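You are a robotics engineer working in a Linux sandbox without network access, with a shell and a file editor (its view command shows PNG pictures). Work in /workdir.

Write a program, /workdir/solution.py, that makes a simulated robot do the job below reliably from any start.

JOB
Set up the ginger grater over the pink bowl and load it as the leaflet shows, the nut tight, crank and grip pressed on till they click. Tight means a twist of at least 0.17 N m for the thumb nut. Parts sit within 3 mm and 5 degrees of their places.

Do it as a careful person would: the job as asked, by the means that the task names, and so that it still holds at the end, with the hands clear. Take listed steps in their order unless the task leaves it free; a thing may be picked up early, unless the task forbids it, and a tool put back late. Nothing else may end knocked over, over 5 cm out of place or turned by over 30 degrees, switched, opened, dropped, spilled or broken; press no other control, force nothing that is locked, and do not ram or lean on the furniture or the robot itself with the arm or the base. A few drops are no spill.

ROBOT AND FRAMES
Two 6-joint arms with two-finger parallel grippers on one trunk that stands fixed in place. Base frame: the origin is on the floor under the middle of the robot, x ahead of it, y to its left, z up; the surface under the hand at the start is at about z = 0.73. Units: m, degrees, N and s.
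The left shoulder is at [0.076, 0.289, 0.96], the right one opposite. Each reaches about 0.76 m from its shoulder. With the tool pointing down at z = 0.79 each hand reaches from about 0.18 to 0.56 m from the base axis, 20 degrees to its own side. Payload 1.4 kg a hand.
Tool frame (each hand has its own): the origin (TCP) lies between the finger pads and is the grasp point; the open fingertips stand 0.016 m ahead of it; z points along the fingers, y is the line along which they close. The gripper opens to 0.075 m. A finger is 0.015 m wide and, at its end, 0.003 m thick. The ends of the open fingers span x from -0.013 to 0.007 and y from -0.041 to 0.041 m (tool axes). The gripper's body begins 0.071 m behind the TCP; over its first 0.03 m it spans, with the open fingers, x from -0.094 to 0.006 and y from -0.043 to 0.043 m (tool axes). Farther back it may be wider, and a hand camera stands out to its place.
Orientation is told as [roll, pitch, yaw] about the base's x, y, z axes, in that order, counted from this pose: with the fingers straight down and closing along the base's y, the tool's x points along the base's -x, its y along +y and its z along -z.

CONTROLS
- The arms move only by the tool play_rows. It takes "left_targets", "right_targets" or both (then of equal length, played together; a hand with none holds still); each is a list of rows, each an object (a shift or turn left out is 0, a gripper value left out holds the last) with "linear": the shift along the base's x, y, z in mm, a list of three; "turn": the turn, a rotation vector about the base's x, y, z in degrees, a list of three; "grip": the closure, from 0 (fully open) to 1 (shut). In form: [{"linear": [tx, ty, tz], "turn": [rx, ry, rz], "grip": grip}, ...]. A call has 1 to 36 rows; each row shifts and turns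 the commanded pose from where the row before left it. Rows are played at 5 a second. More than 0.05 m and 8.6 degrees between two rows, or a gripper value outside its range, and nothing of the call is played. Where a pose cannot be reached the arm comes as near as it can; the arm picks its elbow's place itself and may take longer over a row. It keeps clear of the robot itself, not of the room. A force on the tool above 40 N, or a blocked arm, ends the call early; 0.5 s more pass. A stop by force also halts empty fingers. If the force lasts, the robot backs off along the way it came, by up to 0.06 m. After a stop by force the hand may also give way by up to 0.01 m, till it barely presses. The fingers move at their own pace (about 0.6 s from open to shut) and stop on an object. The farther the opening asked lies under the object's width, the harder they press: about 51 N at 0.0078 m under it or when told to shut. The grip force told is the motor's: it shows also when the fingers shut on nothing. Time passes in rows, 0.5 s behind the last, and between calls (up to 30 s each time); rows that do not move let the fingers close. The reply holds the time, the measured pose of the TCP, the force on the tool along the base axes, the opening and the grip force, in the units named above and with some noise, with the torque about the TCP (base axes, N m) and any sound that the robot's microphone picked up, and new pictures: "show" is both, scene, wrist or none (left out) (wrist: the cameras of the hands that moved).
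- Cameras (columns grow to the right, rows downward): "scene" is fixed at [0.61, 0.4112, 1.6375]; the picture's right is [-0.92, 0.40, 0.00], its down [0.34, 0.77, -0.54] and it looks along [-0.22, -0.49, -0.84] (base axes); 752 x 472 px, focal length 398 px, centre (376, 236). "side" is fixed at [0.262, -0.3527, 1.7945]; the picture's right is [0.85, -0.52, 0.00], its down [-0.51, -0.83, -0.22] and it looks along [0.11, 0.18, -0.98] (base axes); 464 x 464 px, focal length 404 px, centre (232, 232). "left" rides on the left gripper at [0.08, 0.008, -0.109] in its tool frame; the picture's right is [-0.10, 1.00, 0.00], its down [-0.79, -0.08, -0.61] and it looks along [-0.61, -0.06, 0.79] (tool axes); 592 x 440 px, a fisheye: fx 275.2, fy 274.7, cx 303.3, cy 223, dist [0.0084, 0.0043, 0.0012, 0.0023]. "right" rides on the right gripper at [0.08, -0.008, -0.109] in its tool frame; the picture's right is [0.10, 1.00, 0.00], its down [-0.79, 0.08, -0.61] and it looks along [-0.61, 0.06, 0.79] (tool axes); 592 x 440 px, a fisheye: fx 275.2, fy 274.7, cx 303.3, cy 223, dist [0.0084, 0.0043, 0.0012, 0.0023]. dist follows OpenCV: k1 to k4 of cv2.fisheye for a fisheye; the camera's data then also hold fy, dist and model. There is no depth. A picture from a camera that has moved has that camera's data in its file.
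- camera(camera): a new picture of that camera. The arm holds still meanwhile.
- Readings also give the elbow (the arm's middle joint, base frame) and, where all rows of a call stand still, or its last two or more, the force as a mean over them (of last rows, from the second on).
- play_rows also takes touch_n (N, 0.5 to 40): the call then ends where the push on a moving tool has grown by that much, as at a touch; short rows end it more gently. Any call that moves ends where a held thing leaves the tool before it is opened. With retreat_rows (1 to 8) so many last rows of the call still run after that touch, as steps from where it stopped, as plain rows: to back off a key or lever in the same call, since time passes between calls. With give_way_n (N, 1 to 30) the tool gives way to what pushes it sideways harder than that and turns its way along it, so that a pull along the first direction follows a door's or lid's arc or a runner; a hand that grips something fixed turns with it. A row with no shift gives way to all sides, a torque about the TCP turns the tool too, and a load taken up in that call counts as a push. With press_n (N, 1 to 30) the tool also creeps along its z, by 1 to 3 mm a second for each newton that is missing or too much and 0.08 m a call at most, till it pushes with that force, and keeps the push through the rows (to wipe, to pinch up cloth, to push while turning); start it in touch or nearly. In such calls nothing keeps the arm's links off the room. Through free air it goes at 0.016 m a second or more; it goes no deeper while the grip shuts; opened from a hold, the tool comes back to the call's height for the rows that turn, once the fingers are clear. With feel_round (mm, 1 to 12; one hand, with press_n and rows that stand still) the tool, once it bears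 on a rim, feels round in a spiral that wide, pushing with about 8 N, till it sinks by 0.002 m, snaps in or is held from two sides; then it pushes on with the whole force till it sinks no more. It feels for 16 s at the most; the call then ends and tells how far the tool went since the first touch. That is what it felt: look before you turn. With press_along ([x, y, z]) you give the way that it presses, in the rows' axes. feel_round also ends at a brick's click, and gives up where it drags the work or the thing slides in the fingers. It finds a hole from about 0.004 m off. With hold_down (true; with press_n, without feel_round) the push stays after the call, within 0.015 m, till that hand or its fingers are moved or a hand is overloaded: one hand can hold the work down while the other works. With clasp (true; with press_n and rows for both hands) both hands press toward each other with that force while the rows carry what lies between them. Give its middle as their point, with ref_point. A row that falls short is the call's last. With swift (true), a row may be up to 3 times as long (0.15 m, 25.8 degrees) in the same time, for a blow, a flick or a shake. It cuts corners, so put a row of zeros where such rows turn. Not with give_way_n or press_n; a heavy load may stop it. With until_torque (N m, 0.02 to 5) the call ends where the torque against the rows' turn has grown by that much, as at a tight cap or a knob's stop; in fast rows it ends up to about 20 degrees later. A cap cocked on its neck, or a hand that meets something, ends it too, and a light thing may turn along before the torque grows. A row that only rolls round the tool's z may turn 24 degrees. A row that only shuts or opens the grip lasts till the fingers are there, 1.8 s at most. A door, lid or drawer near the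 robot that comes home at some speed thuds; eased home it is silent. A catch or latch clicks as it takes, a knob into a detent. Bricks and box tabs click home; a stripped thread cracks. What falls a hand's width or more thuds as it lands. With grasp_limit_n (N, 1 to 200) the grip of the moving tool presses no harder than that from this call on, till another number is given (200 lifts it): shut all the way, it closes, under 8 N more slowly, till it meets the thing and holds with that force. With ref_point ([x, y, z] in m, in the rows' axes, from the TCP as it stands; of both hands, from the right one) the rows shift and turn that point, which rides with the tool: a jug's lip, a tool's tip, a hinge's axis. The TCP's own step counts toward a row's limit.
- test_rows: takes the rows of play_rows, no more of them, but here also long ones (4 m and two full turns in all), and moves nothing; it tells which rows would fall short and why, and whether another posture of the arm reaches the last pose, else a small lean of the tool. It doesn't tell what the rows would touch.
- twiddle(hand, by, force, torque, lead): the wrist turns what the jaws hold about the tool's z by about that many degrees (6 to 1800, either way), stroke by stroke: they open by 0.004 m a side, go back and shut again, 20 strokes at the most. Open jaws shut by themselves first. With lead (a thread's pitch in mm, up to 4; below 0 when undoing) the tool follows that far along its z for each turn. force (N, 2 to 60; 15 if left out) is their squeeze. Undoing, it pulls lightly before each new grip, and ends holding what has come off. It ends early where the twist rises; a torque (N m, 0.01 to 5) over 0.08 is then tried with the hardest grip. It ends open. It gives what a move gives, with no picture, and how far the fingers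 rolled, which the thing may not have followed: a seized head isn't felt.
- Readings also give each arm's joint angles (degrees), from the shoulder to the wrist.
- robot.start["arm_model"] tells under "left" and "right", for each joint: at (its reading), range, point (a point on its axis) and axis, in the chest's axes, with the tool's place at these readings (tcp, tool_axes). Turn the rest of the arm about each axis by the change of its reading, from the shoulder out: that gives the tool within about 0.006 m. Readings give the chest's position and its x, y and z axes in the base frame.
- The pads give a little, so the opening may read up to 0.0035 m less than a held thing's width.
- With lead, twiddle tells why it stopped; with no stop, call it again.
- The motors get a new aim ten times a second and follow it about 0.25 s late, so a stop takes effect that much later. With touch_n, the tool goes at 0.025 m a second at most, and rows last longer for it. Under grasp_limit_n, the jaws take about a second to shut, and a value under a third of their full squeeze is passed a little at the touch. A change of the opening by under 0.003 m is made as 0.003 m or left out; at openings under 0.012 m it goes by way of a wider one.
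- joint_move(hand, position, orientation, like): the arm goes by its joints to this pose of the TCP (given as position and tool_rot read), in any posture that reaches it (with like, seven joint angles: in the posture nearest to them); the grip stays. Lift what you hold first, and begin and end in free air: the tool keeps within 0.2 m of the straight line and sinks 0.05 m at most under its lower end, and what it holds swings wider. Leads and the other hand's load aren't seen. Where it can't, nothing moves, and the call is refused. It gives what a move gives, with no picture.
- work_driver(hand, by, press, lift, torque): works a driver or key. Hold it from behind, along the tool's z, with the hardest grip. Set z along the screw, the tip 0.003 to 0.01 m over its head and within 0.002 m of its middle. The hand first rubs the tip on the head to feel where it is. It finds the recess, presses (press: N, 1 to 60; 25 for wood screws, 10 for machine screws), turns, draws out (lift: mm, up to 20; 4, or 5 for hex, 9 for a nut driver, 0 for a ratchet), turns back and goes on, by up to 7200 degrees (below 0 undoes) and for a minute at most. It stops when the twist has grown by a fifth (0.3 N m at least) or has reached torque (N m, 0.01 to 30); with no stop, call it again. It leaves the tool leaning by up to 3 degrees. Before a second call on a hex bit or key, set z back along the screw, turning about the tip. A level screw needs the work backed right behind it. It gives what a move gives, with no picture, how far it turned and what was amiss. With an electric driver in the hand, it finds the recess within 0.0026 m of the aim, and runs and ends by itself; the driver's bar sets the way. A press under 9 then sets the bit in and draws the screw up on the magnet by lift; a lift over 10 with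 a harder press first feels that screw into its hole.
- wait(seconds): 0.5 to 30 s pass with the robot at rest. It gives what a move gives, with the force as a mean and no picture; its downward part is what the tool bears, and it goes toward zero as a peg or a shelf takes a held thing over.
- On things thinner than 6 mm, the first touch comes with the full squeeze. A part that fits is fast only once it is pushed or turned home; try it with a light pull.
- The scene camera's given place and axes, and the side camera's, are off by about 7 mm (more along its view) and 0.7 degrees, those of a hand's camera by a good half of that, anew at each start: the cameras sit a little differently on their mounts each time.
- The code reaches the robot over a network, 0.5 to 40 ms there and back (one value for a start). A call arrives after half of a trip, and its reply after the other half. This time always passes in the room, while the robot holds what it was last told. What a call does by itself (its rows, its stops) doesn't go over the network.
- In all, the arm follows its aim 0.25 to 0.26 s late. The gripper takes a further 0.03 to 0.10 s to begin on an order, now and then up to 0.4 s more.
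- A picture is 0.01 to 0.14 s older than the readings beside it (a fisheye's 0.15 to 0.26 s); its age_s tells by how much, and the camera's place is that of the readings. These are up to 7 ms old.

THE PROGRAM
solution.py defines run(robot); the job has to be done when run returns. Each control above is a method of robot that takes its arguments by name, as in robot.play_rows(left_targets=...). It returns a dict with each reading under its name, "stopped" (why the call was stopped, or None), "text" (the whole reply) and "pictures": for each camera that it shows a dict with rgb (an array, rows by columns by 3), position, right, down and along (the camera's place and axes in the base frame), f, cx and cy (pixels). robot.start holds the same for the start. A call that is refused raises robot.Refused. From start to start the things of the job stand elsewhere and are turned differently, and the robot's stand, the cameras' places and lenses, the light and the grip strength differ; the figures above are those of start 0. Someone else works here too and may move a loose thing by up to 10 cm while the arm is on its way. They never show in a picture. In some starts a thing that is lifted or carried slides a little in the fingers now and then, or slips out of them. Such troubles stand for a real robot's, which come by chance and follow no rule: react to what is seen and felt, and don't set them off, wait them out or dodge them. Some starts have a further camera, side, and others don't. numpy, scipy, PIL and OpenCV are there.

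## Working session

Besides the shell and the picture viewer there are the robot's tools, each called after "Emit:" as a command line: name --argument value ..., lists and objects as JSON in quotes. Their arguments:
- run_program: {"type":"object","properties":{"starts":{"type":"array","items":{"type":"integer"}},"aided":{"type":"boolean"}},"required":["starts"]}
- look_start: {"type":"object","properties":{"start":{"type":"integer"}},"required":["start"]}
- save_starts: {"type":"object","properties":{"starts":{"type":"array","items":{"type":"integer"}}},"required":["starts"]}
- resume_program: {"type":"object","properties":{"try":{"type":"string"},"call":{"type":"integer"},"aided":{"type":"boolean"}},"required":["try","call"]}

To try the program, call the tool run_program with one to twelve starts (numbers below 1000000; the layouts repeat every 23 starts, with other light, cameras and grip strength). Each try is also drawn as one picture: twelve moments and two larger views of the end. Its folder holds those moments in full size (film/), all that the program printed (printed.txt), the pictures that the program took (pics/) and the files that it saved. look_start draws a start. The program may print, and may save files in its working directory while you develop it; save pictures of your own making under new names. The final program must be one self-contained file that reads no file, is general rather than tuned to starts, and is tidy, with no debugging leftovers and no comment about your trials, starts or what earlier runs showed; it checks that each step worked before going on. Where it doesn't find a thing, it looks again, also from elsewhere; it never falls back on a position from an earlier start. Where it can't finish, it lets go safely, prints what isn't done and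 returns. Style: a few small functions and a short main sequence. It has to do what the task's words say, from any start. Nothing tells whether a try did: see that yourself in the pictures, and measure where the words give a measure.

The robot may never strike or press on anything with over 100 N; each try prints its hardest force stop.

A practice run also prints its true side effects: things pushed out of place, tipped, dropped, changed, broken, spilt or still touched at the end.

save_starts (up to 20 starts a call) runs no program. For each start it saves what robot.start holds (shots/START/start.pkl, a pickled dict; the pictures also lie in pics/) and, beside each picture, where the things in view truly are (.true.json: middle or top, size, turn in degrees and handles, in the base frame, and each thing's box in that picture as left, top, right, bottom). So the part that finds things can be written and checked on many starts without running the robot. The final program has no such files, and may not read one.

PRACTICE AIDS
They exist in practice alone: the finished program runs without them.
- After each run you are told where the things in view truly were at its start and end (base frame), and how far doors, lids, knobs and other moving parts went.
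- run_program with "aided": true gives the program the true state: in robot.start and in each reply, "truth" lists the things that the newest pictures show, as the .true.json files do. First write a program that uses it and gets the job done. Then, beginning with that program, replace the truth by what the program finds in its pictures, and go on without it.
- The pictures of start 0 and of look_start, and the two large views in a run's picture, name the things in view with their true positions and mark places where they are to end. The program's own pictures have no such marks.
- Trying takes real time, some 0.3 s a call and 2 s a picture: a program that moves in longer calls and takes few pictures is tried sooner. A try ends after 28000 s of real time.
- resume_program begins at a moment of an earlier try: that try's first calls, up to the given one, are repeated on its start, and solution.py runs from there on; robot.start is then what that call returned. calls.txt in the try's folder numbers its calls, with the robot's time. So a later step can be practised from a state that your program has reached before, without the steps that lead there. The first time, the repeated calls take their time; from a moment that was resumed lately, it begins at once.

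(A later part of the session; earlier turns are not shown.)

```bash
cd /workdir; cat src/79_ginger*; for r in 242 252; do ls runs/079_start$r/pics | grep png | awk -F_ '$1>1020 && $1<1500{print $1 substr($2,1,1)}' | sort -n | tr '\n' ' '; echo; done
```

```text
# ---------------------------------------------------------------- the hopper and the ginger

STANDING, TOPPLED = shift(z=-6), shift(-18, 0, 5.2) @ turn("y", 90)
HOPPER_PLACE = shift(-1.5, 0, 83.6)


def fit_hopper(world):
    fit_part(Seat(world.hopper, world.housing, HOPPER_PLACE, 13.4, push=7))


def spot_ginger(ginger):
    """Looks down into the hopper for where along it a chunk has come to stand, or to lie."""
    world, hopper = ginger.world, ginger.world.hopper
    others = [t for t in world.things if t.parent is hopper and t is not ginger]
    places = [shift(x) @ STANDING for x in range(-16, 17, 4) if all(abs(x - other.place[0, 3]) > 18 for other in others)]
    places += [shift(x) @ TOPPLED for x in range(-12, 13, 4) if not others]
    for other in others:
        other.loosen(spread(2, 2, 0.5, 2, 2, 0))
    for arm in world.arms * 2 if places else ():
        rest(arm.other)
        point_camera(arm, hopper.middle, (), [*hopper.pose[:3, :2].T] * 2)
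        view, blockers = photograph(arm), blockers_for(arm.camera.pose, [ginger], [arm])
        observe(view, hopper, world.housing)
        fits = [fit(view, [(ginger.shape, EYE)], guess, spread(2, 2, 1, 3, 2, 1), guess, 0, blockers)
                for guess in inv(arm.camera.pose) @ hopper.pose @ places]
        best = np.argmax([found.merit * found.support for found in fits])
        ginger.put(hopper, places[best], spread(2, 2, 0.5, 3, 2, 0))
        if observe(view, ginger, start=fits[best].pose).score > SEEN and all(observe(view, t).score > GLIMPSED for t in others):
            return
        arm.shun()
    raise Setback(f"the {ginger.name} is not seen standing in the hopper")


def lower(arm, seat):
    """Takes the held chunk down as far as the fingers go freely into the hopper, since a longer fall may topple it."""
    for height in np.interp(range(14), (0, 10), (50, seat.short - 5)):
        nudge(arm, seat.over(height))
        if seat.miss[2] > height + 2 and arm.push[2] < -2.5:
            height = seat.miss[2] + 2
            drive({arm: arm.read}, 0.25)
            break
    settle(arm, seat.over(height), 1, 3)


def drop_in(arm, hopper):
    """Lets the chunk fall, and narrows the jaws again before they come out, since open ones may catch in the hopper and lift it."""
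    arm.held.hang_on(hopper)
    arm.busy, width = False, arm.width
    for _ in range(6):
        drive({arm: arm.read}, 0.4)
        set_jaws(arm, width + 4.5)
        set_jaws(arm, 14, GINGER.squeeze)
        if arm.width < 17:
            break
        settle(arm, shift(z=4) @ arm.pose)
    glide(arm, arm.pose @ shift(z=-45))


def drop_ginger(ginger):
    """Lets a chunk down into the free end of the hopper."""
    world, first = ginger.world, ginger.world.ginger.place[0, 3]
    along = 12.3 if ginger is world.ginger else -math.copysign(np.clip(25.3 - abs(first), 12, 16.5), first)
    seats = [Seat(ginger, world.hopper, shift(along) @ STANDING, 62, short=short, spare=-5) for short in (19, 23, 27, 32, 38)]
    seat = next((seat for seat in seats if min(seat.costs(arm).min() for arm in world.arms) < 12), seats[-1])
    arm = fetch(ginger, seat.costs)
    guide_in(arm, seat, 55, lower)
    drop_in(arm, world.hopper)


def take_off(thing, kind):
    """Puts a thing from the grater back on the table."""
    costs = np.array([grasp_costs(arm, thing, [thing.pose], LIFT, 16, kind=kind)[0, 0] for arm in thing.world.arms])
    if np.isinf(costs.min()):
        raise Setback(f"no grasp suits the {thing.name}")
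    arm, grasp = thing.world.arms[costs.min(1).argmin()], costs.min(0).argmin()
    rest(arm.other)
    pick(arm, thing, kind.grasps[grasp], kind.widths[grasp])
    put_aside(arm, free_spots(thing))


def load_ginger(ginger):
    """Stands a chunk in the hopper. If it has toppled there, the hopper comes off so that it can be taken out again."""
    world = ginger.world
    if ginger.parent is world.housing:
        if world.hopper.fitted:
            take_off(world.hopper, HOPPER)
        take_off(ginger, GINGER_ENDS)
    if not world.hopper.fitted:
        fit_hopper(world)
    if not ginger.fitted:
        drop_ginger(ginger)
    spot_ginger(ginger)
    ginger.fallen = ginger.place[2, 2] < 0.5
    if ginger.fallen:
        ginger.put(world.housing, HOPPER_PLACE @ TOPPLED, spread(1, 3, 0, 0, 0, 0))
        raise Setback(f"the {ginger.name} has toppled in the hopper")


1028l 1033r 1035r 1037r 1043r 1046r 1048l 1049l 1052l 1053r 1056l 1057r 1087l 1089l 1093r 1095r 1098r 1103r 1106r 1108l 1109l 1112l 1113r 1116l 1117r 1142l 1145r 1148l 1152r 1155l 1158r 1162l 1166r 1169l 1173r 1178l 1183r 1187l 1191r 1194l 1197r 1201l 1205r 1209l 1212r 1215l 1218r 1220r 1224r 1226r 1228r 1235r 1238r 1240l 1241l 1244l 1245r 1248l 1249r 1264l 1265r 1291l 1293l 1294r 1319l 1320r 1345l 1347l 1348r 1374l 1375r 1397r 1412r 1416r 1418r 1420r 1428r 1431r 1433l 1434l 1437l 1438r 1441l 1442r 1457l 1458r 1485l 1487l 1488r 
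1021l 1022l 1025l 1026r 1029l 1030r 1046l 1047r 1052r 1054r 1056r 1068r 1072l 1074l 1076l 1096r 1100l 1102l 1104l 1125r 1128r 1132r 1134r 1136r 1144r 1147r 1149l 1150l 1153l 1154r 1157l 1158r 1176l 1177r 1181l 1184l 1186l 1188l 1196l 1199l 1212l 1217r 1219r 1221r 1230r 1233r 1235l 1236l 1239l 1240r 1243l 1244r 1262l 1264l 1267l 1269l 1271l 1279l 1283l 1297l 1302r 1304r 1306r 1314r 1317r 1319l 1320l 1323l 1324r 1327l 1328r 
```

View /workdir/runs/079_start252/film.png

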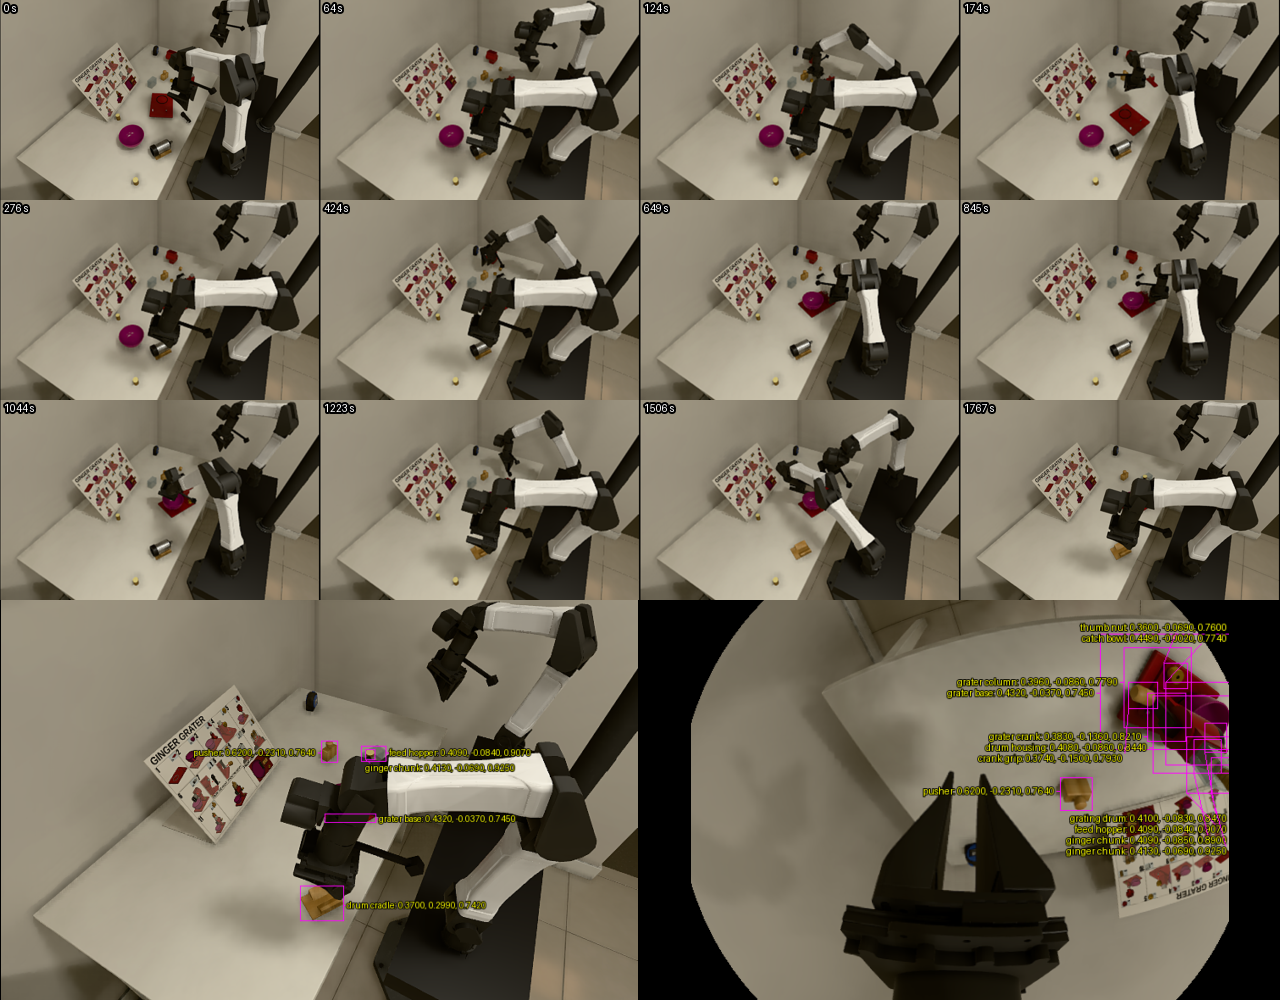

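```bash
cd /workdir; cat > dev/crop.py <<'E'
import sys,glob,os,json,numpy as np
from PIL import Image, ImageDraw
run=sys.argv[1]; P=np.array(eval(sys.argv[2])); ns=sys.argv[3:]
S=240; c=6
im=Image.new('RGB',(S*c,S*((len(ns)+c-1)//c)))
for i,n in enumerate(ns):
    f=glob.glob(f'/workdir/runs/{run}/pics/{n}_*.png')[0]; j=json.load(open(f[:-3]+'json'))
    d=np.array([j['right'],j['down'],j['along']])@(P-j['position']); r=np.hypot(*d[:2]); th=np.arctan2(r,d[2])
    u,v=j['cx']+j['f']*th*d[0]/r,j['cy']+j['f']*th*d[1]/r; h=275*0.065/np.linalg.norm(d)
    p=Image.open(f).convert('RGB').crop((int(u-h),int(v-h),int(u+h),int(v+h))).resize((S,S),Image.BICUBIC).point(lambda x:255*(x/255)**.75)
    ImageDraw.Draw(p).text((4,4),os.path.basename(f),fill=(0,255,255)); im.paste(p,(S*(i%c),S*(i//c)))
im.save(os.environ.get('O','/workdir/v/sheet.png'))
E
ls runs/079_start252/pics | grep png | awk -F_ '$1>1320{print $1 substr($2,1,1)}' | sort -n | tr '\n' ' '
python3 dev/crop.py 079_start252 '(.409,-.084,.92)' 1235 1236 1239 1240 1243 1244 1262 1264 1317 1319 1320 1323 1324 1327 1328 $(ls runs/079_start252/pics | grep png | awk -F_ '$1>1330{print $1}' | sort -n | head -3)
O=v/b.png python3 dev/crop.py 079_start242 '(.339,-.116,.92)' 1046 1048 1049 1052 1053 1056 1057 1087 1089 1106 1108 1109 1112 1113 1116 1117 1142 1145 1148 1152 1155 1158 1212 1215
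```

```text
1323l 1324r 1327l 1328r 
```

View /workdir/v/sheet.png

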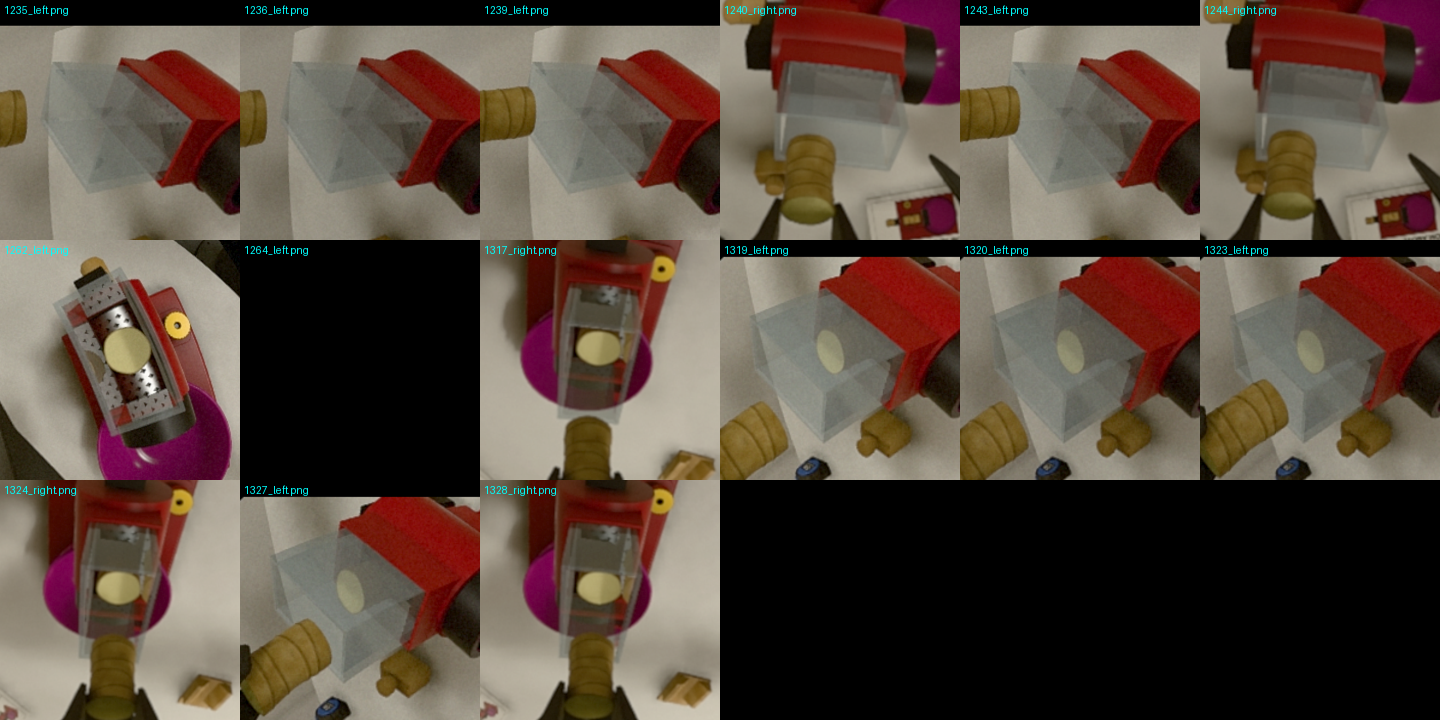

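View /workdir/v/b.png

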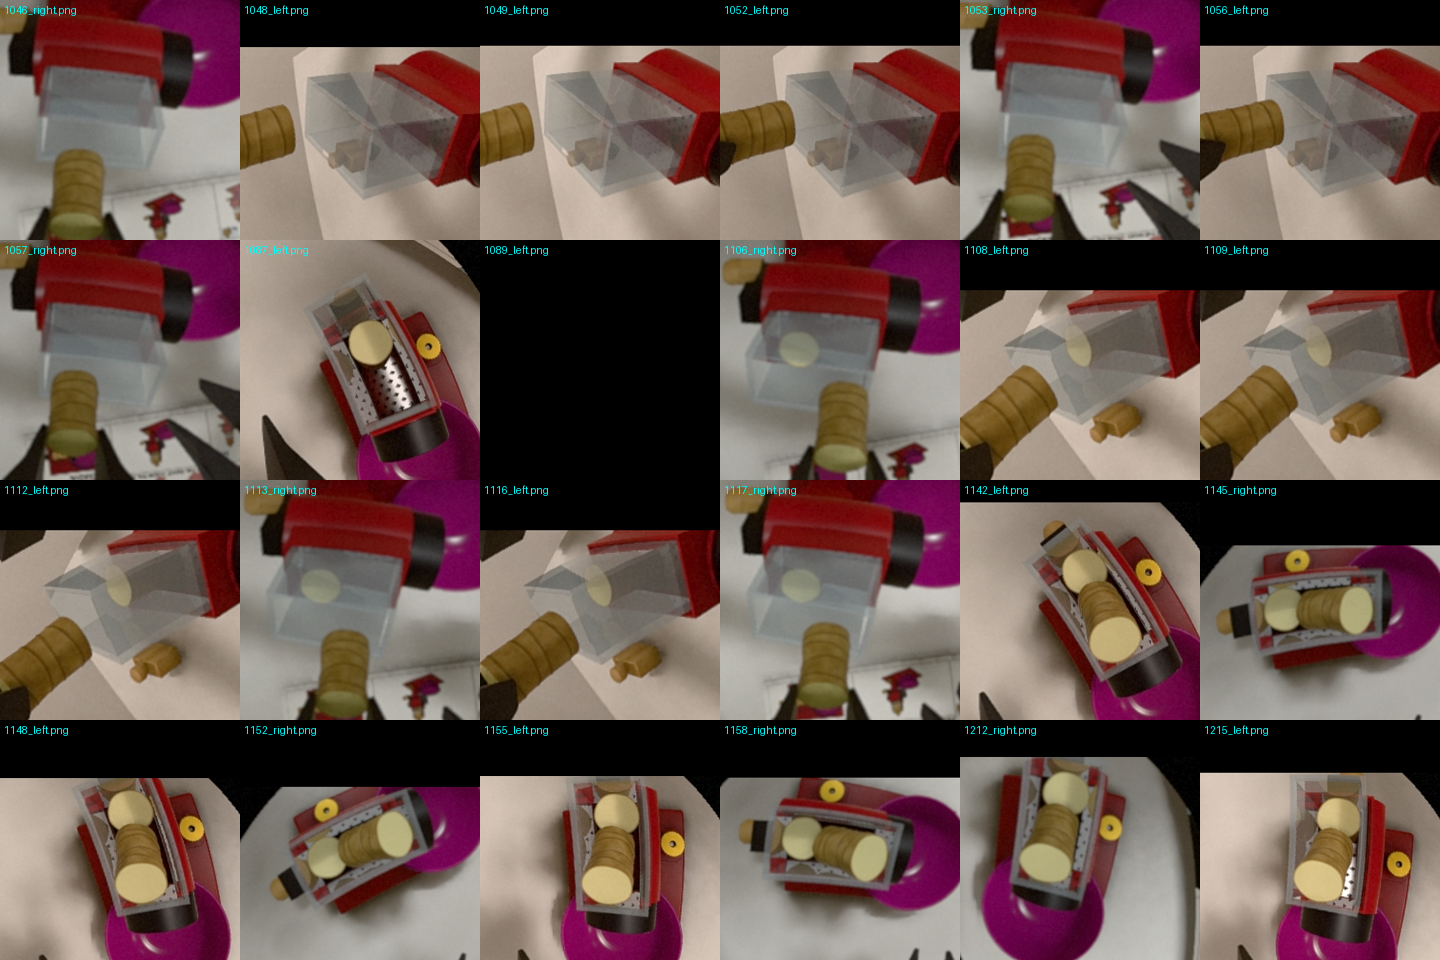

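```bash
cd /workdir; cat L; grep -n "> lower" -A45 runs/077_start223/log.txt | cut -c1-190 | head -70; grep -n "^def nudge" -A14 src/*; grep -n "^def settle" -A16 src/*; grep -n "^def slide" -A24 src/*; grep -n "^def drive" -A26 src/*; grep -n "def push" -A10 src/60*
```

```text
#!/bin/bash
# L run [from [to]] : compact log
awk -v a=${2:-0} -v b=${3:-99999} '!($1+0>0) || ($1>=a && $1<=b)' /workdir/runs/$1*/log.txt | grep -v "${X:-> travel\|set_jaws\|> bring\|> take_hold\|> insert}" | sed 's/  */ /g; s/\[ /[/g; s/ \]/]/g' | cut -c1-${C:-150}
src/60_arm.py:148:def nudge(arm, tool):
src/60_arm.py-149-    """Moves the aim by nearly as much as the tool is off a pose."""
src/60_arm.py-150-    ease(arm, arm.aim + 0.8 * (arm.joints_for(tool) - arm.read), 0.25)
src/60_arm.py-151-
src/60_arm.py-152-
src/60_arm.py-153-def slide(arm, way, length, push, stride=4):
src/60_arm.py-154-    """Moves the tool along a line, pushing harder where it sticks. Tells how far it got."""
src/60_arm.py-155-    start, trim, gone, force = arm.pose, arm.aim - arm.read, 0.0, 0.0
src/60_arm.py-156-    with contextlib.suppress(Blocked):
src/60_arm.py-157-        while force <= push and gone < length:
src/60_arm.py-158-            goal = arm.joints_for(shift(*way * min(gone + stride, length + 1.5)) @ start)
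src/60_arm.py-159-            drive({arm: goal + trim + arm.strain(goal, force * way)}, 0.15)
src/60_arm.py-160-            before, gone = gone, (arm.pose - start)[:3, 3] @ way
src/60_arm.py-161-            force = force + 1.5 if gone - before < 1.2 else max(force - 1.5, 0) if gone - before > 1.5 * stride else force
src/60_arm.py-162-    return gone
src/60_arm.py:165:def settle(arm, tool, tolerance=0.8, tries=4):
src/60_arm.py-166-    for _ in range(tries):
src/60_arm.py-167-        miss = to_step(inv(tool) @ arm.pose)
src/60_arm.py-168-        if norm(miss[:3]) < tolerance and norm(miss[3:]) < 1.5 * tolerance:
src/60_arm.py-169-            return
src/60_arm.py-170-        nudge(arm, tool)
src/60_arm.py-171-
src/60_arm.py-172-
src/60_arm.py-173-def glide(arm, tool, pace=0.3):
src/60_arm.py-174-    """A short, straight move through free air."""
src/60_arm.py-175-    goal = np.clip(arm.joints_for(tool), LOWEST - 1, HIGHEST + 1)
src/60_arm.py-176-    ease(arm, goal + arm.sag(goal) + FRICTION * np.tanh((goal - arm.read) / 0.3), pace)
src/60_arm.py-177-
src/60_arm.py-178-
src/60_arm.py-179-def photograph(arm):
src/60_arm.py-180-    return View(arm.world.robot.camera(camera=arm.side)["pictures"][arm.side], arm.camera)
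src/60_arm.py-181-
src/60_arm.py:153:def slide(arm, way, length, push, stride=4):
src/60_arm.py-154-    """Moves the tool along a line, pushing harder where it sticks. Tells how far it got."""
src/60_arm.py-155-    start, trim, gone, force = arm.pose, arm.aim - arm.read, 0.0, 0.0
src/60_arm.py-156-    with contextlib.suppress(Blocked):
src/60_arm.py-157-        while force <= push and gone < length:
src/60_arm.py-158-            goal = arm.joints_for(shift(*way * min(gone + stride, length + 1.5)) @ start)
src/60_arm.py-159-            drive({arm: goal + trim + arm.strain(goal, force * way)}, 0.15)
src/60_arm.py-160-            before, gone = gone, (arm.pose - start)[:3, 3] @ way
src/60_arm.py-161-            force = force + 1.5 if gone - before < 1.2 else max(force - 1.5, 0) if gone - before > 1.5 * stride else force
src/60_arm.py-162-    return gone
src/60_arm.py-163-
src/60_arm.py-164-
src/60_arm.py-165-def settle(arm, tool, tolerance=0.8, tries=4):
src/60_arm.py-166-    for _ in range(tries):
src/60_arm.py-167-        miss = to_step(inv(tool) @ arm.pose)
src/60_arm.py-168-        if norm(miss[:3]) < tolerance and norm(miss[3:]) < 1.5 * tolerance:
src/60_arm.py-169-            return
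src/60_arm.py-170-        nudge(arm, tool)
src/60_arm.py-171-
src/60_arm.py-172-
src/60_arm.py-173-def glide(arm, tool, pace=0.3):
src/60_arm.py-174-    """A short, straight move through free air."""
src/60_arm.py-175-    goal = np.clip(arm.joints_for(tool), LOWEST - 1, HIGHEST + 1)
src/60_arm.py-176-    ease(arm, goal + arm.sag(goal) + FRICTION * np.tanh((goal - arm.read) / 0.3), pace)
src/60_arm.py-177-
src/60_arm.py:125:def drive(aims, pace=1.0, still=0):
src/60_arm.py-126-    """Moves the aim of one arm, or of both, straight to new joint angles."""
src/60_arm.py-127-    rough = [row for arm, aim in aims.items() for row in rows_for(arm, np.linspace(arm.aim, aim, 9))]
src/60_arm.py-128-    count = int(8 * max(max(norm(row["linear"]) / 32, norm(row["turn"]) / 6.4) for row in rough) / pace) + 1
src/60_arm.py-129-    shares = np.minimum(np.arange(1, count + still + 1) / count, 1)
src/60_arm.py-130-    shares -= 0.04 * np.sin(2 * np.pi * shares) + 0.015 * np.sin(4 * np.pi * shares)
src/60_arm.py-131-    play({arm: arm.aim + np.outer(shares, aim - arm.aim) for arm, aim in aims.items()})
src/60_arm.py-132-
src/60_arm.py-133-
src/60_arm.py-134-def set_jaws(arm, width, squeeze=200):
src/60_arm.py-135-    rows = [dict(grip=float(np.clip(1 - width / 75, 0, 1))), {}]
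src/60_arm.py-136-    note(arm.world, arm.world.robot.play_rows(**{arm.side + "_targets": rows}, grasp_limit_n=squeeze))
src/60_arm.py-137-
src/60_arm.py-138-
src/60_arm.py-139-def ease(arm, aim, pace):
src/60_arm.py-140-    """Moves the aim, and takes it back if the tool meets something."""
src/60_arm.py-141-    drive({arm: aim}, pace)
src/60_arm.py-142-    if norm(arm.push) > 8 and arm.lag > 5:
src/60_arm.py-143-        drive({arm: arm.read + arm.sag(arm.read)})
src/60_arm.py-144-        arm.shun()
src/60_arm.py-145-        raise Blocked(f"the {arm.side} hand met something")
src/60_arm.py-146-
src/60_arm.py-147-
src/60_arm.py-148-def nudge(arm, tool):
src/60_arm.py-149-    """Moves the aim by nearly as much as the tool is off a pose."""
src/60_arm.py-150-    ease(arm, arm.aim + 0.8 * (arm.joints_for(tool) - arm.read), 0.25)
src/60_arm.py-151-
53:    def push(self):
54-        """The force that the tool exerts, beyond bearing its load."""
55-        slopes, lead = self.strain(self.read, np.eye(3)), self.aim - self.read - self.sag(self.read)
56-        return np.linalg.lstsq((slopes / FRICTION).T, lead / FRICTION, rcond=None)[0]
57-
58-    @property
59-    def lag(self):
60-        return norm((self.links(self.aim - self.sag(self.read))[-1] - self.pose)[:3, 3])
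61-
62-    def shun(self):
63-        self.mishaps = np.vstack([self.mishaps, self.read])
```

```bash
cd /workdir; cat dev/m.py | head -120; grep -n "ginger" runs/077_start223/log.txt | cut -c1-200 | tail -40
```

```text
_pd=plan_drags
def plan_drags(w,b):
    r=_pd(w,b); log('plan',w.base.pose[:2,3],yaw_of(w.base.pose),*[(p,round(s[-1].real),round(s[-1].imag),round(np.angle(h[-1],deg=True))) for p,s,h in r[0]],r[1]); return r
_attempt,_steps=attempt,steps
_STOP=None
def attempt(w,name,step,arg):
    log('STEP',name); ok=_attempt(w,name,step,arg)
    if step is survey: log(*[f'{t.name[:4]} {t.known:.1f}/{t.lead:.2f}' for t in w.loose])
    if not ok: snap(w,'x')
    if ok: snap(w,str([s[0] for s in _steps(w)].index(name)))
    return ok and name!=_STOP
def steps(w):
    _D.world=w
    if _RESUME: restore(w,_RESUME[1])
    return _steps(w)[_RESUME[2]+1 if _RESUME else 0:]
run=harness(run)
1181:1055    see r ginger 0.92 15 d [-0. -0.3 0.2 0.1 -0.1 0. ] sd 0.70
1234:1100 STEP first ginger
1235:1100 > fetch ginger _
1236:1100  > inspect ginger
1240:1104    see l ginger 0.90 54 d [-1.9 1.5 1. 0.6 1. 0.2] sd 3.86
1241:1104    see l ginger 0.91 55 d [-0.1 0.3 0.3 0.1 0.3 0. ] sd 0.68
1242:1104  > find ginger
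1244:1105  > pick right ginger [ -2. -2. 44.9 -59.8 144.5 13.3] 22.80
1245:1105   > take_hold right ginger [ -2. -2. 44.9 -59.8 144.5 13.3] 22.80
1248:1109    see r ginger 0.68 34 d [-0.4 0.7 1.2 0.1 -0.2 0.1] sd 6.48
1249:1111    see r ginger 0.78 48 d [-0.7 -0.5 0.9 -0. -0.3 0. ] sd 1.64
1250:1113    see r ginger 0.79 57 d [ 0.8 0.2 0.1 0. -0.3 0.1] sd 1.15
1252:1120   see r ginger 0.77 53 d [-1. -0.8 1. -0.2 -0.3 0. ] sd 1.97
1257:1123  see r ginger 0.78 54 d [-0.3 -0.1 0.3 0.4 -0.2 0. ] sd 0.65
1262:1125   see l ginger 0.78 41 d [ 0.2 1. -0.8 -0.4 0.1 0.1] sd 0.98
1267:1129  see l ginger 0.86 49 d [ 0.5 0.8 -0.3 0. -0. -0.1] sd 0.98
1270:1130  see r ginger 0.78 54 d [-0.2 -0.2 0.1 0.2 -0.1 0. ] sd 0.35
1273:1133  see l ginger 0.84 48 d [-0.5 0.3 0.2 -0. 0.1 -0. ] sd 0.56
1276:1134  see r ginger 0.80 56 d [-0.2 -0.2 0.2 0.2 -0.1 -0. ] sd 0.29
1300:1165 see l ginger 0.73 34 d [ 1.1 -0.1 0.7 2.3 0.6 -0. ] sd 2.22
1302:1165 STEP second ginger
1303:1165 > fetch second_ginger _
1304:1165  > inspect second_ginger
1307:1167    see l second_ginger 0.85 49 d [-1.5 2.4 -0.5 0.6 0.7 0.1] sd 4.94
1308:1167    see l second_ginger 0.86 49 d [-0. 0. -0. 0.1 0.3 0. ] sd 0.88
1309:1167  > find second_ginger
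1310:1167  > pick left second_ginger [ -2. -2. 44.9 -59.8 144.5 13.3] 22.80
1311:1167   > take_hold left second_ginger [ -2. -2. 44.9 -59.8 144.5 13.3] 22.80
1314:1170    see l second_ginger 0.77 39 d [-0.4 -3.2 -0.3 -0.3 0.4 -0.5] sd 4.81
1315:1172    see l second_ginger 0.82 47 d [-1.6 0.8 0.4 0.3 0.1 -0.1] sd 1.41
1316:1174    see l second_ginger 0.88 57 d [-0.6 0.1 0.3 0.1 0.1 -0.1] sd 1.18
1318:1178   see l second_ginger 0.87 52 d [-0.2 -0.7 0.9 1.8 -1.3 -0. ] sd 1.87
1323:1181  see l second_ginger 0.86 55 d [-0.4 -0.3 0.4 -0.6 0.5 -0. ] sd 0.59
1328:1183   see r second_ginger 0.75 39 d [ 1. 0.7 -1.8 -0.3 0.4 -0.1] sd 0.96
1333:1187  see l second_ginger 0.85 53 d [-0.3 -0.2 0.3 -0.2 0.3 -0. ] sd 0.36
1336:1188  see r second_ginger 0.85 47 d [ 0.6 -0.3 -0.5 -0.1 0.2 -0. ] sd 0.70
1339:1191  see l second_ginger 0.86 54 d [-0.3 -0.2 0.3 -0.1 0.2 -0. ] sd 0.29
1342:1192  see r second_ginger 0.74 41 d [ 0.5 -0.2 -0.5 -0. 0.1 -0. ] sd 0.56
1364:1222 see l second_ginger 0.74 26 d [ 3.2 -0.6 1.5 -0.2 0.7 0. ] sd 2.53
1365:1222 see l ginger 0.69 23 d [ 1.6 -0. 0.2 -0.4 0. 0. ] sd 2.68
```

```bash
cd /workdir; sed -n '1276,1301p' runs/077_start223/log.txt | cut -c1-170; cat dev/harness.py 2>/dev/null | head -90; ls dev | head -80 | tr '\n' ' '
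```

```text
1134  see r ginger 0.80 56 d [-0.2 -0.2 0.2 0.2 -0.1 -0. ] sd 0.29
1136  miss [-0.5 -0.4 61.7 0.2 0.1 0.1]
1140  slid 9.95 of 6.73 F -2.09
1140  miss [-0. -3.3 51.8 -0.5 -0.1 0. ]
1142 miss [-0.7 -0.2 51.9 0. 0.1 0.1]
1143 miss [ 0.6 -0.4 47.5 0. 0.1 -0.1]
1144 miss [ 0.4 0.8 44.4 0.2 0.1 -0. ]
1145 miss [-0.1 -0.4 39.9 -0.1 -0.3 -0. ]
1146 miss [-0.3 -0.1 34.8 -0. 0. -0.1]
1147 miss [-0.2 -0.7 32.3 -0.1 0.1 -0. ]
1148 miss [-0.7 0.5 30.8 0.2 0.1 -0. ]
1149 miss [ 0.1 0.4 26.6 0.2 0.1 -0. ]
1150 miss [ 0.8 0.3 22.9 0.1 -0.1 0.3]
1151 miss [-0.4 1. 18.7 0.4 -0.1 0.1]
1152 miss [-0.9 1.3 16.1 0.4 -0. 0.2]
1153 miss [ 0.1 0.4 13.8 -0.1 0.1 -0.2]
1154 miss [-0.3 -0. 13.3 -0.1 0.2 -0.2]
1155 miss [-0.6 0.3 12.3 -0. 0. -0.1]
1158 > drop_in right hopper
1159  > set_jaws right 27.90
1160  > set_jaws right 14 6
1162 > travel right [-20. -10. 110. 65. 0. 0.]
1163 > travel left [-33.6 56. 38.1 59. -28.4 -61.7]
1165 grp l hopper 0.89 370 d [ 0.1 0.2 1.2 -0. -0.1 -0. ] sd 2.81
1165 see l ginger 0.73 34 d [ 1.1 -0.1 0.7 2.3 0.6 -0. ] sd 2.22
1165 SNAP 11 cpu 239.99 t 1607.80
F G build.py crop.py d_base.py d_crank.py d_fing.py d_fing2.py d_fing3.py d_hous.py d_more.py d_more2.py dims.py e_arm.py e_arm2.py fake.py gather.py hooks.py kin_test.py layouts.py lib0.py lint.py load.py m.py m1.py m2.py m3.py m4.py m5.py m6.py md.py mt.py raw.py ray.py sheet.py show.py sub.py t1.py t_15.py t_168.py t_168b.py t_168c.py t_193.py t_234.py t_8.py t_8b.py t_8c.py t_8d.py t_aa.py t_aa2.py t_arc.py t_arc2.py t_b3.py t_body.py t_body2.py t_cl.py t_col.py t_dark.py t_dbg.py t_dbg2.py t_dbg3.py t_drag.py t_drift.py t_drop.py t_drop2.py t_drops.py t_fall.py t_fall2.py t_fall3.py t_fall4.py t_fall5.py t_find.py t_fit.py t_gin.py t_gin2.py t_gin3.py t_gin4.py t_gin5.py t_gin6.py t_gp.py 
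```

```bash
cd /workdir/dev; cat hooks.py | head -80; cat > t_low.py <<'E'
from load import *
import re
for d in sorted(glob.glob('/workdir/runs/07[0-7]_start*')):
    if not os.path.exists(d+'/log.txt'): continue
    L=open(d+'/log.txt').read().split('\n'); out=[]
    try: R=pickle.load(open(d+'/rec.pkl','rb'))
    except Exception: continue
    xs=[]
    for k in ('11','12'):
        if k in R[1]:
            st=pickle.loads(R[1][k][1])[0]
            xs.append([round(float(f['place'][0,3]),1) for f in st if f.get('name')==('ginger' if k=='11' else 'second_ginger')][0])
    for i,l in enumerate(L):
        if '> drop_in' in l:
            ms=[]
            for m in L[i-1::-1]:
                if 'slid' in m: break
                if 'miss' in m: ms.append([float(x) for x in re.findall(r'-?\d+\.?\d*',m.split('[')[1])])
            ms=np.array(ms[::-1])
            out.append(f"n{len(ms):2d} h{ms[-1,2]:4.0f} lat{np.hypot(*ms[:,:2].T).max():4.1f}" if len(ms) else '?')
    print(d[-12:],*out,xs,sep=' | ')
E
timeout 250 python3 t_low.py
```

```text
# ================= dev hooks
import pickle as _pk, time as _tm, base64 as _b64, zlib as _zl, traceback as _tb
np.set_printoptions(precision=1,suppress=True,linewidth=200)
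class _D: hauling=0; was=set(); last=-99; moves=[]; n=0; k=0; depth=0; rec=[]; truth={}; f=None; world=None; snaps={}; t0=_tm.process_time()
def _s(a):
    if isinstance(a,Thing): return a.name
    if isinstance(a,Arm): return a.side
    if isinstance(a,(float,np.floating)): return f'{a:.2f}'
    if isinstance(a,np.ndarray): return str(to_step(a) if a.shape==(4,4) else a if a.size<9 and a.dtype!=complex else '..').replace('  ',' ').replace('  ',' ')
    if isinstance(a,(list,tuple)): return '('+' '.join(map(_s,a))+')' if len(a)<7 else '..'
    return str(a) if isinstance(a,(str,int,bool,np.bool_,np.integer,type(None),Exception)) else '_'
def log(*a):
    _D.f.write(f'{_D.n:4d} '+' '*_D.depth+' '.join(map(_s,a))+'\n'); _D.f.flush()
class _Spy:
    def __init__(s,r): s.r=r; s.start=r.start; s.Refused=r.Refused; s.keep(r.start)
    def keep(s,r):
        for t in r.get('truth') or []:
            old=[np.subtract(t['centre'],u['centre'])*1000 for u in _D.truth.get(t['name'],[])]
            held=[_NAMES[a.held.name] for a in _D.world.arms if a.held] if _D.world else []
            held+=['grater base']*_D.hauling
            if old and 'ginger' not in t['name'] and t['name'] not in held and t['name'] not in _D.was and norm(min(old,key=norm))>2.3: log('MOVED',t['name'],min(old,key=norm))
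            (_D.was.add if t['name'] in held else _D.was.discard)(t['name'])
        for t in r.get('truth') or []: _D.truth[t['name']]=[u for u in r['truth'] if u['name']==t['name']]
        _D.now=r.get('truth') or []
    def __getattr__(s,k):
        def f(**kw):
            _D.n+=1; r=getattr(s.r,k)(**kw); s.keep(r); _D.k+=k=='camera'
            x=[l for l in r['text'].split('\n') if l and not l.startswith(('stops so','left_','right_','chest','t:','left joints','right joints'))]
            if k not in('camera','test_rows') and (x or r['stopped']) and (_D.n>_D.last+12 or 'reach' not in r['text']): _D.last=_D.n; log('!!',k,str(r['stopped']),' | '.join(x).replace('hand out of reach, approached as far as the arm can','').replace('(1 is at the shoulder)',''))
            return r
        return f
_o={}
def _trace(name,result=False):
    g=globals().get(name)
    if g is None: return
    _o[name]=g
    def f(*a,**k):
        log('>',name,*a); _D.depth+=1
        try:
            r=g(*a,**k)
            if result: log('=',r)
            return r
        except Setback as e:
            if not hasattr(e,'told'): e.told=1; log('SETBACK',e)
            raise
        finally: _D.depth-=1
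    globals()[name]=f
_NAMES=dict(base='grater base',bowl='catch bowl',column='grater column',housing='drum housing',drum='grating drum',hopper='feed hopper',ginger='ginger chunk',second_ginger='ginger chunk',pusher='pusher',nut='thumb nut',crank='grater crank',grip='crank grip',cradle='drum cradle',leaflet='leaflet')
def _shape_name(s,w): return 'FINGER' if s is FINGER else 'PALM' if s is PALM else next(t.name for t in w.things if t.shape is s)
_vi=View.__init__
def _vinit(s,*a): _vi(s,*a); s.k=_D.k
View.__init__=_vinit
_drive=drive
def drive(aims,*a,**k):
    b={x:(x.aim,x.read) for x in aims}; _drive(aims,*a,**k)
    for x in aims: _D.moves.append((_D.n,x.side,*b[x],x.aim,x.read,x.world.reply['t']))
_observe=observe
def observe(view,thing,*a,**k):
    w=thing.world; g=inv(view.camera.pose)@thing.pose; sl=thing.slopes_from(view.camera); S=sl@w.doubt@sl.T
    bl=[(_shape_name(s,w),p) for s,p in blockers_for(view.camera.pose,[thing],w.arms)]
    r=_observe(view,thing,*a,**k); d=to_step(inv(g)@r.pose); cam=getattr(view.camera.parent,'side','scene')
    if not a: _D.rec.append(dict(n=_D.n,k=view.k,cam=cam,name=thing.name,guess=g,pose=r.pose,score=r.score,support=r.support,doubt=S,blockers=bl))
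    e=[thing.middle-np.array(t['centre'])*1000 for t in _D.now if t['name']==_NAMES.get(thing.name)]
    log('grp' if a else 'see',cam[0],thing,r.score,int(r.support),'d',d,'sd',np.sqrt(abs(np.diag(S)))[:3].max(),*(['err',min(e,key=norm)] if e else []))
    return r
def true_pose(thing,t):
    mid=shift(*np.array(t['centre'])*1000); n=thing.name; R=thing.rests[0].copy(); z=R[2,3]; R[:3,3]=0
    P=mid@turn('z',t['yaw']+dict(drum=180,grip=180).get(n,0))@R@shift(*-thing.shape.middle); P[2,3]=TABLE+z
    return P
def from_truth(w):
    for th in w.things:
        ts=_D.truth.get(_NAMES[th.name]); i=int(th.name=='second_ginger')
        if ts and len(ts)>i and not th.known: th.put(w,true_pose(th,ts[i]),spread(2,2,.3,.5,.5,3)); th.known=2.; th.lead=1.
def snap(w,tag):
    ix={id(f):i for i,f in enumerate(w.frames)}
    st=[{k:(ix.get(id(v),-1) if k=='parent' else v) for k,v in f.__dict__.items() if k=='parent' or isinstance(v,(np.ndarray,np.floating,float,bool,int,np.bool_))} for f in w.frames]
    _D.snaps[tag]=(_D.n,_pk.dumps((st,w.doubt,{k:v for k,v in w.__dict__.items() if isinstance(v,np.ndarray) and k!='doubt'}))); log('SNAP',tag,'cpu',_tm.process_time()-_D.t0,'t',w.reply['t'])
def restore(w,blob):
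    st,w.doubt,more=_pk.loads(_zl.decompress(_b64.b64decode(blob))); w.__dict__.update(more)Traceback (most recent call last):
  File "/workdir/dev/t_low.py", line 12, in <module>
    xs.append([round(float(f['place'][0,3]),1) for f in st if f.get('name')==('ginger' if k=='11' else 'second_ginger')][0])
              ~~~~~~~~~~~~~~~~~~~~~~~~~~~~~~~~~~~~~~~~~~~~~~~~~~~~~~~~~~~~~~~~~~~~~~~~~~~~~~~~~~~~~~~~~~~~~~~~~~~~~~~~~~^^^
IndexError: list index out of range
```

```bash
cd /workdir/dev; python3 - <<'E'
s=open('t_low.py').read()
s=s.replace("""xs.append([round(float(f['place'][0,3]),1) for f in st if f.get('name')==('ginger' if k=='11' else 'second_ginger')][0])""","xs.append(round(float(st[14 if k=='11' else 15]['place'][0,3]),1))")
s=s.replace("""out.append(f"n{len(ms):2d} h{ms[-1,2]:4.0f} lat{np.hypot(*ms[:,:2].T).max():4.1f}" if len(ms) else '?')""","""out.append(f"n{len(ms):2d} h{ms[-1,2]:3.0f} l{np.hypot(*ms[:,:2].T).max():4.1f}" if len(ms) else '?')""")
s=s.replace("print(d[-12:],*out,xs,sep=' | ')","if out: print(d[-12:].replace('start',''),*out,*xs,sep='|')")
open('t_low.py','w').write(s)
E
timeout 250 python3 t_low.py
```

```text
070_148|n15 h 15 l 1.7|n15 h 14 l 3.7|n12 h 28 l 1.4|8.6|-16.6
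070_149|n15 h 15 l 1.6|n15 h 22 l 1.5|11.0|-10.3
070_150|n15 h 12 l 3.1|n11 h 30 l 3.1|8.6|-16.8
070_151|n15 h 14 l 1.6|n 5 h 45 l 1.7|8.4|-15.3
070_152|n15 h 14 l 1.6|n11 h 32 l 3.8|9.2|-16.6
070_153|n15 h 14 l 1.8|n10 h 34 l 4.2|7.2|-13.4
070_154|n13 h 18 l 3.5|n11 h 32 l 2.5|7.9|-16.1
070_155|n15 h 13 l 2.0|n 8 h 36 l 1.1|9.0|-15.8
070_156|n15 h 14 l 2.0|n15 h 14 l 1.5|11.3|-13.9
070_157|n 8 h 31 l 1.1|n15 h 13 l 1.2|14.7|-8.4
070_158|n15 h 14 l 3.2|n15 h 12 l 1.9|11.2|-9.4
070_159|n15 h 13 l 1.5|n15 h 13 l 1.2|11.0|-11.8
074_172|n15 h 15 l 2.8|n11 h 32 l 5.5|9.0|-16.4
074_173|n15 h 14 l 2.0|n 8 h 37 l 1.8|9.0|-16.5
074_174|n15 h 16 l 1.4|n11 h 31 l 3.8|9.2|-12.2
074_175|n15 h 14 l 1.7|n10 h 32 l 1.3|9.0|-16.8
074_177|n15 h 14 l 2.2|n15 h 22 l 2.4|10.6|-13.6
074_178|n15 h 14 l 1.7|n15 h 14 l 1.5|15.9|-12.1
074_179|n15 h 16 l 2.6|n15 h 20 l 2.6|9.5|-15.5
074_180|n15 h 14 l 1.2|n11 h 32 l 4.0|8.5|-12.8
074_181|n15 h 12 l 1.6|n11 h 30 l 2.2|8.5|-16.4
074_182|n15 h 13 l 1.5|n11 h 32 l 4.5|8.5|-14.7
074_192|n15 h 13 l 1.4|n 3 h 49 l 0.8|14.8|-11.8
075_176|n15 h 16 l 3.4|n13 h 26 l 3.0|8.2|-16.0
076_183|n15 h 14 l 1.6|n13 h 29 l 4.5|8.0|-13.6
076_184|n15 h 15 l 3.2|n11 h 31 l 3.1|9.0|-16.2
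076_185|n15 h 14 l 2.2|n10 h 32 l 3.2|10.1|-14.9
076_186|n15 h 14 l 2.2|n10 h 32 l 1.0|9.0|-15.5
076_187|n15 h 13 l 1.5|n 8 h 34 l 2.4|n10 h 33 l 1.8|8.9|-16.5
076_188|n15 h 14 l 1.4|n11 h 31 l 2.9|5.4|-16.9
076_189|n15 h 14 l 1.4|n15 h 12 l 1.1|15.7|-10.9
076_190|n15 h 12 l 2.1|n11 h 32 l 1.9|8.7|-12.3
076_191|n15 h 15 l 1.5|n14 h 18 l 2.3|14.4|-11.7
076_194|n15 h 15 l 2.8|n11 h 32 l 5.7|7.9|-16.3
076_195|n15 h 14 l 1.5|n15 h 21 l 1.4|10.5|-13.4
077_196|n15 h 14 l 1.7|n15 h 14 l 1.2|11.6|-12.0
077_197|n15 h 13 l 1.5|n15 h 14 l 1.1|14.8|-16.7
077_198|n15 h 12 l 1.4|n10 h 32 l 1.4|6.8|-15.5
077_199|n15 h 16 l 1.7|n15 h 14 l 2.8|11.9|-11.9
077_216|n15 h 13 l 1.8|n15 h 15 l 1.3|11.3|-11.9
077_223|n15 h 12 l 3.3|n13 h 16 l 2.1|12.9|-10.4
077_224|n15 h 14 l 2.2|n15 h 14 l 1.4|11.6|-12.5
077_225|n15 h 15 l 3.4|n15 h 14 l 1.7|11.6|-12.0
077_226|n11 h 29 l 5.1|n15 h 12 l 1.6|14.1|-8.7
077_227|n15 h 13 l 1.8|n15 h 14 l 2.7|13.4|-8.1
077_228|n15 h 15 l 1.6|n15 h 12 l 1.6|n12 h 30 l 3.9|8.8|-15.8
077_229|n15 h 12 l 1.9|n12 h 28 l 5.3|9.7|-13.1
```

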